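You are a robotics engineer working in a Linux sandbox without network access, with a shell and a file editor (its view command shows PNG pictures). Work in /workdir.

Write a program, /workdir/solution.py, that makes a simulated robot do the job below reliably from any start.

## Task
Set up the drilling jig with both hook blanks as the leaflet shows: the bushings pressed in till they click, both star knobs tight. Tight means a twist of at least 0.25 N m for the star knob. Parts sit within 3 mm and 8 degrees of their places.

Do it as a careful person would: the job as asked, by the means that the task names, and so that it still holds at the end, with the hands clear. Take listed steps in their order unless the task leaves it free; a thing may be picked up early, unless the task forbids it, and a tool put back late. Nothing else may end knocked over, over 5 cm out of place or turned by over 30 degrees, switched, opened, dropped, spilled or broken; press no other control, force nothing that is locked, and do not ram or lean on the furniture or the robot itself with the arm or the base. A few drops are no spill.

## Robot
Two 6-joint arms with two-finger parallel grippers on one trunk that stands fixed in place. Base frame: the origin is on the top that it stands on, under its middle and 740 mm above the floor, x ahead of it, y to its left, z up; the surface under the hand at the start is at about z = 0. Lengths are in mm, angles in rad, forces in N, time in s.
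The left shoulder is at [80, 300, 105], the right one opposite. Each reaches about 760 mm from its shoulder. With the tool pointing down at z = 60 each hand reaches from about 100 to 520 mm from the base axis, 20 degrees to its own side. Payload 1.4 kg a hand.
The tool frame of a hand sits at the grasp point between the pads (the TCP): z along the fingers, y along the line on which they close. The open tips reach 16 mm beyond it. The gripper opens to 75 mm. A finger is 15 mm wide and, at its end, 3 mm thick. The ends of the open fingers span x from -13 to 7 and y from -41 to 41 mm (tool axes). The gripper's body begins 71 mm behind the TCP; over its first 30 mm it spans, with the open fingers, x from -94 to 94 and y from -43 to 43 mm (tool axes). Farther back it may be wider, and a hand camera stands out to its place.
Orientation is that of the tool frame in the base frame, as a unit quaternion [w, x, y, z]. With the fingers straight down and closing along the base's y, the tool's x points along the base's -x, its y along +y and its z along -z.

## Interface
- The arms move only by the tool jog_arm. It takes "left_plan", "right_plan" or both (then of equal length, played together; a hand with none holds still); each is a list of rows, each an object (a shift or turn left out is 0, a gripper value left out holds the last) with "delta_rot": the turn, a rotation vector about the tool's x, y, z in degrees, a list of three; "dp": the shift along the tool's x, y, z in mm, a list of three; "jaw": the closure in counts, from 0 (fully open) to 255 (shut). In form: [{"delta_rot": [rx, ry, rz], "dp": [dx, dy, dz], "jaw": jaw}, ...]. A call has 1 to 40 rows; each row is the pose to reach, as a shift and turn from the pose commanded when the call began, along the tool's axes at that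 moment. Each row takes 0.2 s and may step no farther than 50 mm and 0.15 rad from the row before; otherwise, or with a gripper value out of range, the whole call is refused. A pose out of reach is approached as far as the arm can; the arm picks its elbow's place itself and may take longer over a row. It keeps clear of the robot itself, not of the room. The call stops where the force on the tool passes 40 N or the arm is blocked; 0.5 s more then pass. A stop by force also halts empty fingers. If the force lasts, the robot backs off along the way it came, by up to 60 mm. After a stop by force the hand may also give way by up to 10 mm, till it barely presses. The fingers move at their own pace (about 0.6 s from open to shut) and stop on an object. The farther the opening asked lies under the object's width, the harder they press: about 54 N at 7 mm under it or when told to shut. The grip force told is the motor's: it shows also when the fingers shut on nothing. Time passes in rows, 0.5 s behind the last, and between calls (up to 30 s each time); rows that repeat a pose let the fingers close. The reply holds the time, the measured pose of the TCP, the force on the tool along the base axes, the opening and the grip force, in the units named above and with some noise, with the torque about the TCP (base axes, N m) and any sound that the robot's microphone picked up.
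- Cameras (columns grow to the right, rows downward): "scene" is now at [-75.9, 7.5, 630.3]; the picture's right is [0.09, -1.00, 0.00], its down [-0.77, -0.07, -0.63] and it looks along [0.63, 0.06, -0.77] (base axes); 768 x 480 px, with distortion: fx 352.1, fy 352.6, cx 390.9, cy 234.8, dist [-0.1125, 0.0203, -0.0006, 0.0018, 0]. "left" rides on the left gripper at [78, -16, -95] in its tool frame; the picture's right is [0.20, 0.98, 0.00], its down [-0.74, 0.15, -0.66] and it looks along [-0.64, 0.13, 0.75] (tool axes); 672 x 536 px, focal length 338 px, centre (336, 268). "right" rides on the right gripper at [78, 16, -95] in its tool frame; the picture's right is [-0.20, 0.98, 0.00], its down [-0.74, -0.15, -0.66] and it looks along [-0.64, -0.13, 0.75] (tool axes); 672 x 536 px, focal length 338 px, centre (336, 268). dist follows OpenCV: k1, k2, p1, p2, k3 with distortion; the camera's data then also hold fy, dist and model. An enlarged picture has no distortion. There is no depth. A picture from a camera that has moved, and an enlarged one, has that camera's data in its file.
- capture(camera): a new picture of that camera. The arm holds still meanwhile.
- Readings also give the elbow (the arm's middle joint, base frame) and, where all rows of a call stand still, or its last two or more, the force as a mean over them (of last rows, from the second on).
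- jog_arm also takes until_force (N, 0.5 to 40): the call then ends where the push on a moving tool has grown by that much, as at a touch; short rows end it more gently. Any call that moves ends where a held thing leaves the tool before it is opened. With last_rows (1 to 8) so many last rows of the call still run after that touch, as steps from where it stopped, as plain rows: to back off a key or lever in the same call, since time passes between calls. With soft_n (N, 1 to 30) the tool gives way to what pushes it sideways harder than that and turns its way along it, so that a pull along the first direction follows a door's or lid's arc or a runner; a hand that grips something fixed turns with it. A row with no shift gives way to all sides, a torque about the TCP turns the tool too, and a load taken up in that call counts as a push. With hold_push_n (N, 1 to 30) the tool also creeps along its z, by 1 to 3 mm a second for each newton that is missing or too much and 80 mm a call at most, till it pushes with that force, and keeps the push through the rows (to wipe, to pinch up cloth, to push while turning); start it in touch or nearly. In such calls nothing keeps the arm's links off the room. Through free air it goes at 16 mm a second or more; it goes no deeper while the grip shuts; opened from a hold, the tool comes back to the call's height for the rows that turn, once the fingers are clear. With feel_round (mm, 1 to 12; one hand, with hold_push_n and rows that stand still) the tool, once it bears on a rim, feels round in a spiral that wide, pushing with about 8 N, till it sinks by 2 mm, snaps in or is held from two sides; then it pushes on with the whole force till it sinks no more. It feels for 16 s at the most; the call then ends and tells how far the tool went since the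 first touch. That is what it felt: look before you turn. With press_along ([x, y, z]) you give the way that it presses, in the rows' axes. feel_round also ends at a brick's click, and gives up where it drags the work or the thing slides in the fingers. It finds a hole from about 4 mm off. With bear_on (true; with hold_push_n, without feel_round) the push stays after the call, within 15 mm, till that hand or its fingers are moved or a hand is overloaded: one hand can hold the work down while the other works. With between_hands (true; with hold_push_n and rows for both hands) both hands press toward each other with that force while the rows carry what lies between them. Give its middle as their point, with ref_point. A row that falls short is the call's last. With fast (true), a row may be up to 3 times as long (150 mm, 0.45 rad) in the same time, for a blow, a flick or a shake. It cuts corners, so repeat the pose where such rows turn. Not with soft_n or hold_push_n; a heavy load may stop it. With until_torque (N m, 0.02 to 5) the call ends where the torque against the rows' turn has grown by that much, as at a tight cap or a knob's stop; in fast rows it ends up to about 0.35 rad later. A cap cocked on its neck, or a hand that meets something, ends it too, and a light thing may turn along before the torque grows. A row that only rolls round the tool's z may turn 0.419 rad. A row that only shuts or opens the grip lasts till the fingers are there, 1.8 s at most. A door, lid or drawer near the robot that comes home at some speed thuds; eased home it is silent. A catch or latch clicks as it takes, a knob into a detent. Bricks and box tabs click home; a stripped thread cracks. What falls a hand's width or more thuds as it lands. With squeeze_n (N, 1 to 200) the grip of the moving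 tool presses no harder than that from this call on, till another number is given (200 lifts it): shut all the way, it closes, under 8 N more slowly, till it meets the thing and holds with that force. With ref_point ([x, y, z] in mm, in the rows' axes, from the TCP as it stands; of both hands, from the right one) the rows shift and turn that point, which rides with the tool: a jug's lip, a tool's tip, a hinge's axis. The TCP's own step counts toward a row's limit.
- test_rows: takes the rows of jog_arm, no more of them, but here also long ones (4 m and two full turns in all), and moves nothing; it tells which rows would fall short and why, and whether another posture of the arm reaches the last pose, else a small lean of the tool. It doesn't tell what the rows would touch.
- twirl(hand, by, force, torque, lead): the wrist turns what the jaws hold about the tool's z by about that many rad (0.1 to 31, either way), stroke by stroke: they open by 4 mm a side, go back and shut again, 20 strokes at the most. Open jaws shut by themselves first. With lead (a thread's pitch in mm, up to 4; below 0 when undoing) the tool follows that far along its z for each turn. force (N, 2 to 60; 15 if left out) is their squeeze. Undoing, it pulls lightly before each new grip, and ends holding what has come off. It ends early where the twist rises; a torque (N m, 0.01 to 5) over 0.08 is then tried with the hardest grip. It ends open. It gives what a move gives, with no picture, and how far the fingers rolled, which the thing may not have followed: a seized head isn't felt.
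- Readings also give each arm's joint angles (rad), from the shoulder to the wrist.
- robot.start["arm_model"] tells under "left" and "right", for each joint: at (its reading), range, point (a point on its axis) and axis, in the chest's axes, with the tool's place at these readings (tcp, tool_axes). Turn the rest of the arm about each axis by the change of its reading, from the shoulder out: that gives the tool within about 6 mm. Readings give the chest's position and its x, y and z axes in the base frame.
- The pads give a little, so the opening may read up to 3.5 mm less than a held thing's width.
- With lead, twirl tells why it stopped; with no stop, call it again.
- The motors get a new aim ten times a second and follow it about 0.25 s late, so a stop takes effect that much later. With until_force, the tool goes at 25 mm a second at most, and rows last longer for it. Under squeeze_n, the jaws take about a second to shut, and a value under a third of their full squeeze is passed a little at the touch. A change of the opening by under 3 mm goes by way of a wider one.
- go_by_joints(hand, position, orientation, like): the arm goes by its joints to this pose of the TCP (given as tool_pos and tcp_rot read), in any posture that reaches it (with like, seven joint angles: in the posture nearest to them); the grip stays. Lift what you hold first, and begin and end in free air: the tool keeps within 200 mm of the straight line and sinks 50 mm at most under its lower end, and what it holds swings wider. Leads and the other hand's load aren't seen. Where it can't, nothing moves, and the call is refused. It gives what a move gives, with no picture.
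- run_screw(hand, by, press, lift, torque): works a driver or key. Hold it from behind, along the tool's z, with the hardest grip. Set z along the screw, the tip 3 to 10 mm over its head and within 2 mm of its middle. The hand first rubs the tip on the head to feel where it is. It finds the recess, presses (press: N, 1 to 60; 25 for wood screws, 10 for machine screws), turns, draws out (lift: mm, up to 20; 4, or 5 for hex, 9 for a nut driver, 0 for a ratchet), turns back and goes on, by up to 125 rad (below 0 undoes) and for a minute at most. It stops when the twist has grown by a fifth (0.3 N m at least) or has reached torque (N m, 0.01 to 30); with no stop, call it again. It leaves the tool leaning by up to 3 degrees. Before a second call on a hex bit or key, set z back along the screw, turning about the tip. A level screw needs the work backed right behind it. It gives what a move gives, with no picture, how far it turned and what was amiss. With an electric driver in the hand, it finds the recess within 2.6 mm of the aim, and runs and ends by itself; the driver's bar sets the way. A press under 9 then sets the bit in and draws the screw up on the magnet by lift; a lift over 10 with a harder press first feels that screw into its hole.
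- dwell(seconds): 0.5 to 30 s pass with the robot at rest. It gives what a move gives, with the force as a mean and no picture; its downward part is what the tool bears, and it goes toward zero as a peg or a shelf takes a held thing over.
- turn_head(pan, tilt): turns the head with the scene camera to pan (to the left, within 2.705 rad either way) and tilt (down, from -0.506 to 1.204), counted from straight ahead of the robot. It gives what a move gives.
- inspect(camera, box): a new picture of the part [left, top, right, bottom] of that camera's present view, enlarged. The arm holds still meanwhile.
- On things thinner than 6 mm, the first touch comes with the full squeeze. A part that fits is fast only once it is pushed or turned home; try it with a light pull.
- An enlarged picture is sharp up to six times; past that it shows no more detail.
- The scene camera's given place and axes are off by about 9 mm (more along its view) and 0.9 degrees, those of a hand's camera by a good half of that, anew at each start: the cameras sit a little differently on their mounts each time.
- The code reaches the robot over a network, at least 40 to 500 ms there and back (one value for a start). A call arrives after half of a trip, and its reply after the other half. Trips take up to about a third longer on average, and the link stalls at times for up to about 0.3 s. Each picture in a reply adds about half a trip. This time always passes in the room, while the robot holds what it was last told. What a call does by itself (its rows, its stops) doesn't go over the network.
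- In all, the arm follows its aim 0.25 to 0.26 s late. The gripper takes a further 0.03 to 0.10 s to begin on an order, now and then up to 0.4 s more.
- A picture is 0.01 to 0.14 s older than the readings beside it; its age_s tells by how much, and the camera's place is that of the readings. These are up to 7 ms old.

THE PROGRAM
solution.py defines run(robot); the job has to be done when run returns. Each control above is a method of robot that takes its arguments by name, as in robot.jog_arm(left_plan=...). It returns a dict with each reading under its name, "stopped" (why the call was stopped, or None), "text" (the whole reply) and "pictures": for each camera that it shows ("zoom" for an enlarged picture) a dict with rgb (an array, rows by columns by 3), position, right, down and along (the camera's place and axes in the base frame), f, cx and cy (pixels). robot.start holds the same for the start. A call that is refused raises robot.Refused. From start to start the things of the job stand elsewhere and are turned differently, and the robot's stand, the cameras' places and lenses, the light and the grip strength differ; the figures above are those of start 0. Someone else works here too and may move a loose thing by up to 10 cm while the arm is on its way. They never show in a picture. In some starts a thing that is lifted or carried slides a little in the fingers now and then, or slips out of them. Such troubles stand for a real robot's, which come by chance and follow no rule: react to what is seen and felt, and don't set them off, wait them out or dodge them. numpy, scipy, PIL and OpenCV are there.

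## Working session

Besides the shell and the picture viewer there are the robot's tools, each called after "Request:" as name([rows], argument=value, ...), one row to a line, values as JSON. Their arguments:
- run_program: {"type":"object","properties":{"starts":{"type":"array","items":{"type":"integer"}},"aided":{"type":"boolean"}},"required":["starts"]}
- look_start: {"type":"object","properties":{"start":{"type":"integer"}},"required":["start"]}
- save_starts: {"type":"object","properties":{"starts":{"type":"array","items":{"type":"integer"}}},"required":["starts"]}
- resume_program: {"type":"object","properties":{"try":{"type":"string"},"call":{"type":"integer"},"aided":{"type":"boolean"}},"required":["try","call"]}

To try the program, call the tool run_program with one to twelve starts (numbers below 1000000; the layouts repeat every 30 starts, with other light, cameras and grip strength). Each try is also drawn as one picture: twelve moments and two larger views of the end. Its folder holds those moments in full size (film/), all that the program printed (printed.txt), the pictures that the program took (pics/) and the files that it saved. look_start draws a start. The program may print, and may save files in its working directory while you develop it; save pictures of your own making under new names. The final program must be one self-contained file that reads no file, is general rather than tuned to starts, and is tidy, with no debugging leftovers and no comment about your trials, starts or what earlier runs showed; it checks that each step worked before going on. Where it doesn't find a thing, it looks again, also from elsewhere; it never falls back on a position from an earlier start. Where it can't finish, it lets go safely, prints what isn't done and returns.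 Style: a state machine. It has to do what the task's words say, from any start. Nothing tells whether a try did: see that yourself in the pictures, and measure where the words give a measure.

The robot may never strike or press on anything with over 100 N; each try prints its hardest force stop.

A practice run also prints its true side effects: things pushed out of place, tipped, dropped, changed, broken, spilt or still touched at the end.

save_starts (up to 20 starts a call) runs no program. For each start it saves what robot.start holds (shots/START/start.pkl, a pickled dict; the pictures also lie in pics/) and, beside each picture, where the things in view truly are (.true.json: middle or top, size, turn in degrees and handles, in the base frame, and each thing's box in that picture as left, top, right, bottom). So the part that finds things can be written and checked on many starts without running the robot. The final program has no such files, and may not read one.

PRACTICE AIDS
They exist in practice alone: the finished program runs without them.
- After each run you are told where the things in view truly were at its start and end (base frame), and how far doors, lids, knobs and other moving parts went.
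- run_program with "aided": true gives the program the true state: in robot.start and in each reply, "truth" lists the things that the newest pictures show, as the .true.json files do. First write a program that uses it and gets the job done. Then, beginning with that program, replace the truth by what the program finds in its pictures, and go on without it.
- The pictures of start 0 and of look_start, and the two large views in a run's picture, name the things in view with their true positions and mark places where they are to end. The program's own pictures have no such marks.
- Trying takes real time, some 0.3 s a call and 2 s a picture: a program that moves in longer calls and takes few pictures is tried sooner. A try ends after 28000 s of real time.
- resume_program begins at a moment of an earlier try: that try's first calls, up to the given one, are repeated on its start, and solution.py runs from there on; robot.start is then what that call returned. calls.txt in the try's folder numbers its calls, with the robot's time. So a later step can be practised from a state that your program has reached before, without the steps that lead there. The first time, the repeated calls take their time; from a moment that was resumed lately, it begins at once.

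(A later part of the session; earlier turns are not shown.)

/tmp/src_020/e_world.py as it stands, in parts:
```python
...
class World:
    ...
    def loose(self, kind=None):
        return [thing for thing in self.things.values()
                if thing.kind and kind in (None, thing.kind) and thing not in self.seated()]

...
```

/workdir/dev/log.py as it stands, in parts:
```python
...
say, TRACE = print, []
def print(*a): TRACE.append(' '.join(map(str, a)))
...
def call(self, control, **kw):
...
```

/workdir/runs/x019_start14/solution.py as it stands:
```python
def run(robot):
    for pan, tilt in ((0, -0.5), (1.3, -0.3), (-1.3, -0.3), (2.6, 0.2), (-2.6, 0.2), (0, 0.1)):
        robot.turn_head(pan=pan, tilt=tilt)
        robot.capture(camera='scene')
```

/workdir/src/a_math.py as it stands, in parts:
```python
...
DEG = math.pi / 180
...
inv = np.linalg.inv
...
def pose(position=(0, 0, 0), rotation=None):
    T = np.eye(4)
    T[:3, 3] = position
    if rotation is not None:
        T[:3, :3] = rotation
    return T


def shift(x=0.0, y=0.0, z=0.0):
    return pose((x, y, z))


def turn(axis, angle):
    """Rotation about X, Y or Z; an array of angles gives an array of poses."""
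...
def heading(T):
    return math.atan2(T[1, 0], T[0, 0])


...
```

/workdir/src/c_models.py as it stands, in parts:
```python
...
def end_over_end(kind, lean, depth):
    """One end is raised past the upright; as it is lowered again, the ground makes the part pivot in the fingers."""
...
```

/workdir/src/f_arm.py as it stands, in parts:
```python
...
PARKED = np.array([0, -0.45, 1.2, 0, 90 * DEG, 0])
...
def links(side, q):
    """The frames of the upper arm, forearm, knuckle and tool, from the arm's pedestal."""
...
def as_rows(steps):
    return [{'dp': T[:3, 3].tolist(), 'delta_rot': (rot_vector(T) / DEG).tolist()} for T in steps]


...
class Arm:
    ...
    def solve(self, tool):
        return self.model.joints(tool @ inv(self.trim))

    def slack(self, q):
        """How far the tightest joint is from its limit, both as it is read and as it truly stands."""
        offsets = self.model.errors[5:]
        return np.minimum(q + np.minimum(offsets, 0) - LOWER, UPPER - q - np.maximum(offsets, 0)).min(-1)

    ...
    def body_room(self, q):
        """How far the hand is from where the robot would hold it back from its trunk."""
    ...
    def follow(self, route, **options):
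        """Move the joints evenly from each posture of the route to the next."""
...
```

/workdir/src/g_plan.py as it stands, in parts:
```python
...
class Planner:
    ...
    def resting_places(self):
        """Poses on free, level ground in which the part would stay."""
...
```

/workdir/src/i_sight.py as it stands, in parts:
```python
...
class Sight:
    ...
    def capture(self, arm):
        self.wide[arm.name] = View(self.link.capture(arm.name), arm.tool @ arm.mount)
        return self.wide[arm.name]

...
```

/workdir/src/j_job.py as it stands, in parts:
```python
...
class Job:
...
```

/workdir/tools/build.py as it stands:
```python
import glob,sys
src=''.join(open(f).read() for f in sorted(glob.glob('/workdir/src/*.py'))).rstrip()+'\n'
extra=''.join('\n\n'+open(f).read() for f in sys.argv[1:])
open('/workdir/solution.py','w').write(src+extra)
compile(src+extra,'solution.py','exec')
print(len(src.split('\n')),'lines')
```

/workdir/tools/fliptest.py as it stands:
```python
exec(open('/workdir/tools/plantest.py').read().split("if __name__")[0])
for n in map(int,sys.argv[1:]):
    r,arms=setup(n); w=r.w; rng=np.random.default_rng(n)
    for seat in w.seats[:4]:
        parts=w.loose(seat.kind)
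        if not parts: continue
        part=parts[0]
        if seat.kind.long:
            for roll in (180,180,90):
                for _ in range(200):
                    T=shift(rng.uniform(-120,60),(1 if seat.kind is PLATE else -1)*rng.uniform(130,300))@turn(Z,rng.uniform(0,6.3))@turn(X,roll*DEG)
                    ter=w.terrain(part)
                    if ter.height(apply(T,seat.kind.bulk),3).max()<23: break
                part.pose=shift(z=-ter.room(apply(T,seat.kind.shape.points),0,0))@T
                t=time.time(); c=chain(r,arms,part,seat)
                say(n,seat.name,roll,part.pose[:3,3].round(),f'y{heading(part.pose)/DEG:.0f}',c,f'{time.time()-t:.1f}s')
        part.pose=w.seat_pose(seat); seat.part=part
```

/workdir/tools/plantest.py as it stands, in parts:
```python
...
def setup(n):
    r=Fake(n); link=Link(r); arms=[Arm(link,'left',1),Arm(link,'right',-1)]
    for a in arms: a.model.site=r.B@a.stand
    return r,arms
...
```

```bash
cd /workdir; export OMP_NUM_THREADS=1; sed -i "1s/.*/exec(open('\/workdir\/tools\/plantest.py').read().rsplit('if __name__',1)[0])/" tools/fliptest.py
python tools/fliptest.py 0 1 2 > /tmp/a.txt 2>&1 & timeout 500 python tools/fliptest.py 3 4 5 > /tmp/b.txt 2>&1; wait; cat /tmp/a.txt /tmp/b.txt | cut -c1-260
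```

```text
0 nest plate 180 [ -5. 176.  23.] y15 ['NONE'] 0.6s
0 nest plate 180 [-117.  268.   23.] y-31 ['NONE'] 0.6s
0 nest plate 90 [-11. 254.  45.] y-164 ['NONE'] 0.6s
0 guide bar 180 [  48. -269.   27.] y1 ['NONE'] 1.3s
0 guide bar 180 [ -88. -277.   27.] y-165 ['NONE'] 1.3s
0 guide bar 90 [ -66. -202.   33.] y10 ['NONE'] 1.3s
1 nest plate 180 [-28. 292.  23.] y52 ['NONE'] 0.9s
1 nest plate 180 [ 51. 183.  23.] y153 ['NONE'] 0.9s
1 nest plate 90 [ 29. 200.  45.] y-162 ['NONE'] 0.9s
1 guide bar 180 [-115. -258.   27.] y-166 ['NONE'] 1.6s
1 guide bar 180 [ -61. -264.   27.] y109 ['NONE'] 1.6s
1 guide bar 90 [ -83. -175.   33.] y-89 ['NONE'] 1.5s
2 nest plate 180 [-103.  232.   23.] y-97 ['NONE'] 0.6s
2 nest plate 180 [ -2. 226.  15.] y54 ['NONE'] 0.6s
2 nest plate 90 [-42. 244.  37.] y153 ['l w8.0 s0 lean 20>44 TURN at [-56. 217.] t0', 'r w52 s0 lean 0>0'] 0.2s
2 guide bar 180 [ -63. -287.   16.] y170 ['NONE'] 1.0s
2 guide bar 180 [ -84. -280.   27.] y-115 ['NONE'] 1.0s
2 guide bar 90 [  33. -240.   36.] y147 ['NONE'] 1.0s
3 nest plate 180 [-100.  197.   23.] y-173 ['NONE'] 0.6s
3 nest plate 180 [  5. 180.  23.] y1 ['NONE'] 0.6s
3 nest plate 90 [ 41. 229.  45.] y170 ['NONE'] 0.6s
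3 guide bar 180 [  17. -279.   27.] y37 ['NONE'] 1.3s
3 guide bar 180 [  33. -197.   24.] y173 ['NONE'] 1.3s
3 guide bar 90 [ -94. -249.   25.] y105 ['NONE'] 1.3s
4 nest plate 180 [ 50. 217.  23.] y-8 ['NONE'] 1.4s
4 nest plate 180 [-105.  233.   23.] y136 ['NONE'] 1.4s
4 nest plate 90 [-43. 264.  37.] y-5 ['l w8.0 s0 lean 40>54 TURN at [-40. 294.] t0', 'l w52 s0 lean 8>8'] 0.2s
4 guide bar 180 [ -88. -234.   24.] y-106 ['NONE'] 2.0s
4 guide bar 180 [ -26. -239.   27.] y-21 ['NONE'] 2.0s
4 guide bar 90 [ -89. -168.   33.] y-13 ['NONE'] 2.0s
5 nest plate 180 [ 32. 197.  23.] y178 ['NONE'] 1.0s
5 nest plate 180 [ 32. 193.  23.] y-17 ['NONE'] 1.0s
5 nest plate 90 [-77. 256.  45.] y-117 ['NONE'] 0.9s
5 guide bar 180 [  33. -198.   27.] y-160 ['NONE'] 2.0s
5 guide bar 180 [ -34. -293.   27.] y115 ['NONE'] 1.9s
5 guide bar 90 [ -48. -130.   25.] y152 ['NONE'] 1.9s
```

```bash
cd /workdir; export OMP_NUM_THREADS=1; cat > /tmp/t.py <<'E'
exec(open('/workdir/tools/plantest.py').read().rsplit('if __name__',1)[0])
for n in range(6):
    r,arms=setup(n); w=r.w
    part=w.loose(PLATE)[0]; part.pose=part.pose@turn(X,math.pi); P=Planner(w,arms,part,w.seats[0]); pl=list(P.resting_places())
    say(n,'robot at',r.B[:2,3].round(),len(pl),[(T[:2,3].round().tolist(),round(heading(T)/DEG)) for T in pl if T[2,2]<-.9])
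arm=arms[0]; S=arm.model.site
for rad in (200,260,320,380,440):
    line=''
    for yaw in range(0,360,30):
        best=[]
        for lean in (45,30,15):
            way=end_over_end(PLATE,lean*DEG,2.5); T=pose(S[:3,3]*(1,1,0))@shift(rad,0,10)@turn(Z,yaw*DEG)
            s=[]
            for h in (0,math.pi):
                q=arm.solve(T@way.tools@turn(Z,h)); s.append((min(arm.slack(q).min(),arm.body_room(q).min()/100),))
            best.append(max(s)[0])
        line+=' '+'/'.join(f'{b*100:.0f}' if b>0 else '-' for b in best).ljust(9)
    say(rad,line)
E
python /tmp/t.py | cut -c1-400
```

```text
0 robot at [-308.  -48.] 36 [([-200.0, -165.0], 90), ([-200.0, -165.0], -90), ([-200.0, -110.0], 90), ([-200.0, -110.0], -90), ([-50.0, 275.0], 120), ([-50.0, 275.0], 150), ([-50.0, 275.0], -60), ([-50.0, 275.0], -30)]
1 robot at [-358.  -48.] 66 [([-200.0, -330.0], 90), ([-200.0, -330.0], -90), ([-200.0, 55.0], 90), ([-200.0, 55.0], -90), ([-200.0, 110.0], 90), ([-200.0, 110.0], -90), ([-200.0, 165.0], 90), ([-200.0, 165.0], -90), ([-200.0, 220.0], 90), ([-200.0, 220.0], -90), ([-200.0, 275.0], 90), ([-200.0, 275.0], -90), ([-50.0, 275.0], 120), ([-50.0, 275.0], -60), ([-200.0, 330.0], 90), ([-200.0, 330.0], -9
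2 robot at [-258.  102.] 30 [([-50.0, 275.0], 150), ([-50.0, 275.0], -30), ([50.0, 275.0], 30), ([50.0, 275.0], 60), ([50.0, 275.0], -150), ([50.0, 275.0], -120)]
3 robot at [-308.    2.] 32 [([-200.0, -55.0], 90), ([-200.0, -55.0], -90), ([-200.0, 0.0], 90), ([-200.0, 0.0], -90), ([-100.0, 0.0], 90), ([-100.0, 0.0], -90), ([-50.0, 275.0], 120), ([-50.0, 275.0], -60)]
4 robot at [-358.  -48.] 98 [([-200.0, -330.0], 90), ([-200.0, -330.0], 120), ([-200.0, -330.0], -90), ([-200.0, -330.0], -60), ([-200.0, -275.0], 90), ([-200.0, -275.0], -90), ([-200.0, -220.0], 90), ([-200.0, -220.0], -90), ([-200.0, -165.0], 90), ([-200.0, -165.0], -90), ([-200.0, -110.0], 90), ([-200.0, -110.0], -90), ([-200.0, -55.0], 90), ([-200.0, -55.0], -90), ([-200.0, 0.0], 90), ([-200.0
5 robot at [-358.   52.] 64 [([-200.0, -330.0], 90), ([-200.0, -330.0], -90), ([-200.0, -275.0], 90), ([-200.0, -275.0], -90), ([-200.0, -220.0], 90), ([-200.0, -220.0], -90), ([-200.0, -165.0], 90), ([-200.0, -165.0], -90), ([-200.0, -110.0], 90), ([-200.0, -110.0], -90), ([-200.0, -55.0], 90), ([-200.0, -55.0], -90), ([-200.0, 0.0], 90), ([-200.0, 0.0], -90), ([-200.0, 55.0], 90), ([-200.0, 55.0
200  -/-/-     -/-/-     -/-/-     -/-/-     -/-/-     -/-/-     -/-/-     -/-/-     -/-/-     -/-/-     -/-/-     -/-/-    
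260  -/-/-     -/-/-     -/-/-     -/-/-     -/-/-     -/-/-     -/-/-     -/-/-     -/-/-     -/-/-     -/-/-     -/-/-    
320  -/-/-     -/-/-     -/-/-     -/-/-     -/-/-     -/-/-     -/-/-     -/-/-     -/-/-     -/-/-     -/-/-     -/-/-    
380  -/-/-     -/-/-     -/-/-     -/-/-     -/-/-     -/-/-     -/-/-     -/-/-     -/-/-     -/-/-     -/-/-     -/-/-    
440  -/-/-     -/-/-     -/-/-     -/-/-     -/-/-     -/-/-     -/-/-     -/-/-     -/-/-     -/-/-     -/-/-     -/-/-    
```

```bash
cd /workdir; export OMP_NUM_THREADS=1; cat > /tmp/t.py <<'E'
exec(open('/workdir/tools/plantest.py').read().rsplit('if __name__',1)[0])
r,arms=setup(0)
arm=arms[0]; S=arm.model.site
for rad,yaw in ((320,0),(320,90),(400,0)):
    way=end_over_end(PLATE,30*DEG,2.5); T=pose(S[:3,3]*(1,1,0))@shift(rad,0,10)@turn(Z,yaw*DEG)
    q=arm.solve(T@way.tools); say(rad,yaw)
    for k in range(0,16,1 if yaw else 2): say(way.tools[k,:3,3].round(),way.tools[k,:3,2].round(2),q[k].round(2),arm.slack(q[k]).round(2),arm.body_room(q[k]).round())
E
python /tmp/t.py | cut -c1-400
```

```text
320 0
[107.   0.  12.] [-0.5   0.   -0.87] [-0.    1.39  0.24  2.03  1.57  0.  ] -0.5 271.0
[128.   0. 104.] [-0.1   0.   -0.99] [-0.    1.12  0.24  1.89  1.57  0.  ] -0.36 286.0
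[115.   0. 177.] [ 0.31  0.   -0.95] [-0.    0.63  0.72  1.47  1.57  0.  ] 0.06 294.0
[ 79.   0. 218.] [ 0.67  0.   -0.74] [-0.    0.03  1.51  0.87  1.57  0.  ] 0.67 248.0
[ 33.   0. 222.] [ 0.91  0.   -0.41] [-0.   -0.47  2.16  0.3   1.57  0.  ] 0.89 194.0
[ -7.   0. 190.] [1. 0. 0.] [-0.   -0.84  2.8  -0.38  1.57  0.  ] 0.25 162.0
[-72.   0. 136.] [ 0.91  0.   -0.41] [-0.   -1.01  2.67  0.33  1.57  0.  ] 0.38 68.0
[-104.    0.   57.] [ 0.67  0.   -0.74] [-0.   -0.77  2.66  0.52  1.57  0.  ] 0.4 24.0
320 90
[107.   0.  12.] [-0.5   0.   -0.87] [-0.62  0.67  1.54  1.25  1.15  0.88] 0.28 231.0
[122.   0.  60.] [-0.31  0.   -0.95] [-0.59  0.52  1.48  1.32  1.31  0.96] 0.21 236.0
[128.   0. 104.] [-0.1   0.   -0.99] [-0.53  0.4   1.41  1.39  1.48  1.03] 0.15 244.0
[125.   0. 143.] [ 0.1   0.   -0.99] [-0.44  0.32  1.33  1.45  1.67  1.13] 0.09 252.0
[115.   0. 177.] [ 0.31  0.   -0.95] [-0.32  0.26  1.26  1.52  1.87  1.24] 0.02 259.0
[ 99.   0. 202.] [ 0.5   0.   -0.87] [-0.17  0.24  1.21  1.6   2.09  1.38] -0.06 263.0
[ 79.   0. 218.] [ 0.67  0.   -0.74] [-0.    0.25  1.17  1.71  2.3   1.57] -0.18 264.0
[ 56.   0. 225.] [ 0.81  0.   -0.59] [0.16 0.32 1.15 1.89 2.5  1.84] -0.36 261.0
[ 33.   0. 222.] [ 0.91  0.   -0.41] [0.31 0.44 1.15 2.15 2.63 2.23] -0.62 255.0
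[ 11.   0. 211.] [ 0.98  0.   -0.21] [0.42 0.58 1.21 2.44 2.68 2.71] -0.91 246.0
[ -7.   0. 190.] [1. 0. 0.] [0.5  0.72 1.34 2.66 2.64 3.14] -1.12 234.0
[-43.   0. 166.] [ 0.98  0.   -0.21] [0.55 0.71 1.19 2.43 2.56 2.82] -0.89 235.0
[-72.   0. 136.] [ 0.91  0.   -0.41] [0.57 0.68 1.17 2.17 2.45 2.58] -0.64 231.0
[-93.   0.  99.] [ 0.81  0.   -0.59] [0.56 0.61 1.29 1.88 2.33 2.39] -0.35 225.0
[-104.    0.   57.] [ 0.67  0.   -0.74] [0.52 0.52 1.48 1.57 2.19 2.23] -0.17 216.0
[-107.    0.   13.] [ 0.5   0.   -0.87] [0.44 0.44 1.7  1.24 2.04 2.07] -0.01 208.0
400 0
[107.   0.  12.] [-0.5   0.   -0.87] [-0.    1.41  0.24  2.01  1.57  0.  ] -0.48 271.0
[128.   0. 104.] [-0.1   0.   -0.99] [-0.    1.17  0.24  1.83  1.57  0.  ] -0.3 290.0
[115.   0. 177.] [ 0.31  0.   -0.95] [-0.    0.96  0.24  1.63  1.57  0.  ] -0.26 320.0
[ 79.   0. 218.] [ 0.67  0.   -0.74] [-0.    0.36  1.11  0.94  1.57  0.  ] 0.6 319.0
[ 33.   0. 222.] [ 0.91  0.   -0.41] [-0.   -0.16  1.95  0.2   1.57  0.  ] 1.1 268.0
[ -7.   0. 190.] [1. 0. 0.] [-0.   -0.37  2.62 -0.68  1.57  0.  ] 0.43 241.0
[-72.   0. 136.] [ 0.91  0.   -0.41] [-0.   -0.57  2.55  0.    1.57  0.  ] 0.5 146.0
[-104.    0.   57.] [ 0.67  0.   -0.74] [-0.   -0.36  2.48  0.29  1.57  0.  ] 0.57 103.0
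```

```bash
cd /workdir
cat > dev/meet.py <<'E'
def run(robot):
    job=Job(robot); link=job.link; left,right=job.arms
    for a in job.arms: a.follow([PARKED])
    def tool(side,x,y,z,spin): return shift(x,y,z)@turn(X,side*90*DEG)@turn(Z,spin)
    for spinl,spinr,dx in ((180,180,45),(90,90,45),(180,90,45),(180,180,0)):
        L=tool(1,280,13,200,spinl*DEG); R=tool(-1,280+dx,-13,200,spinr*DEG)
        if left.slack(left.solve(L))<0: L=L@turn(Z,math.pi)
        if right.slack(right.solve(R))<0: R=R@turn(Z,math.pi)
        print(left.solve(L).round(2),right.solve(R).round(2))
        left.follow([left.solve(L)],jaw=52); right.follow([right.solve(R@shift(z=-100))],jaw=70)
        rows=as_rows(inv(right.reading)@links(-1,right.solve(np.array([R@shift(z=z) for z in range(-90,31,10)])))[-1])
        print(spinl,spinr,dx,link.call('test_rows',right_plan=rows)['text'])
        right.follow([PARKED])
    link.capture('scene')
E
python tools/build.py dev/meet.py
```

```text
2263 lines
```

Request:
run_program(starts=[0])

```text
start 0: the program ran to its end; ended at 60 s after 19 calls; force stops 0; side effects: none; picture: runs/025_start0/film.png
truly, at the start (base frame, mm): red nest plate middle [308.0, 248.0, 23.0], turned 0.0 degrees; guide bar middle [308.0, -132.0, 24.0], turned 0.0 degrees; hook blank middle [148.0, 134.0, 16.0], turned -14.0 degrees; hook blank middle [379.0, 426.0, 10.0], turned -16.0 degrees; drill bushing middle [318.0, -278.0, 20.0], turned 8.0 degrees; star knob middle [158.0, -303.0, 13.0], turned 145.0 degrees; drill bushing middle [415.0, 9.0, 20.0], turned -135.0 degrees; star knob middle [426.0, -50.0, 24.0], turned -115.0 degrees; jig base middle [323.0, 48.0, 41.0], turned -90.0 degrees; jig build board middle [308.0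, 48.0, 11.0], turned -90.0 degrees; drilling jig leaflet middle [577.0, 6.0, 133.0], turned -88.0 degrees
truly, at the end (base frame, mm): red nest plate middle [308.0, 248.0, 23.0], turned 0.0 degrees; guide bar middle [308.0, -132.0, 24.0], turned 0.0 degrees; hook blank middle [148.0, 134.0, 16.0], turned -14.0 degrees; hook blank middle [379.0, 426.0, 10.0], turned -16.0 degrees; drill bushing middle [318.0, -278.0, 20.0], turned 8.0 degrees; star knob middle [158.0, -303.0, 13.0], turned 145.0 degrees; star knob middle [426.0, -50.0, 24.0], turned -115.0 degrees; jig base middle [323.0, 48.0, 41.0], turned -90.0 degrees; jig build board middle [308.0, 48.0, 11.0], turned -90.0 degrees; drilling jig leaflet middle [577.0, 6.0, 133.0], turned -88.0 degrees
[ 0.43  0.03  2.51 -0.97  0.43  1.57] [ 0.37  0.18  2.34 -0.95  0.37  1.57]
180 180 45 every row is in reach
[ 0.5  -0.26  2.55 -0.72  0.5   0.  ] [ 0.43 -0.09  2.41 -0.75  0.43 -0.  ]
90 90 45 every row is in reach
[ 0.43  0.03  2.51 -0.97  0.43  1.57] [ 0.43 -0.09  2.41 -0.75  0.43 -0.  ]
180 90 45 every row is in reach
[ 0.43  0.03  2.51 -0.97  0.43  1.57] [ 0.43  0.03  2.51 -0.97  0.43  1.57]
180 180 0 every row is in reach
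```

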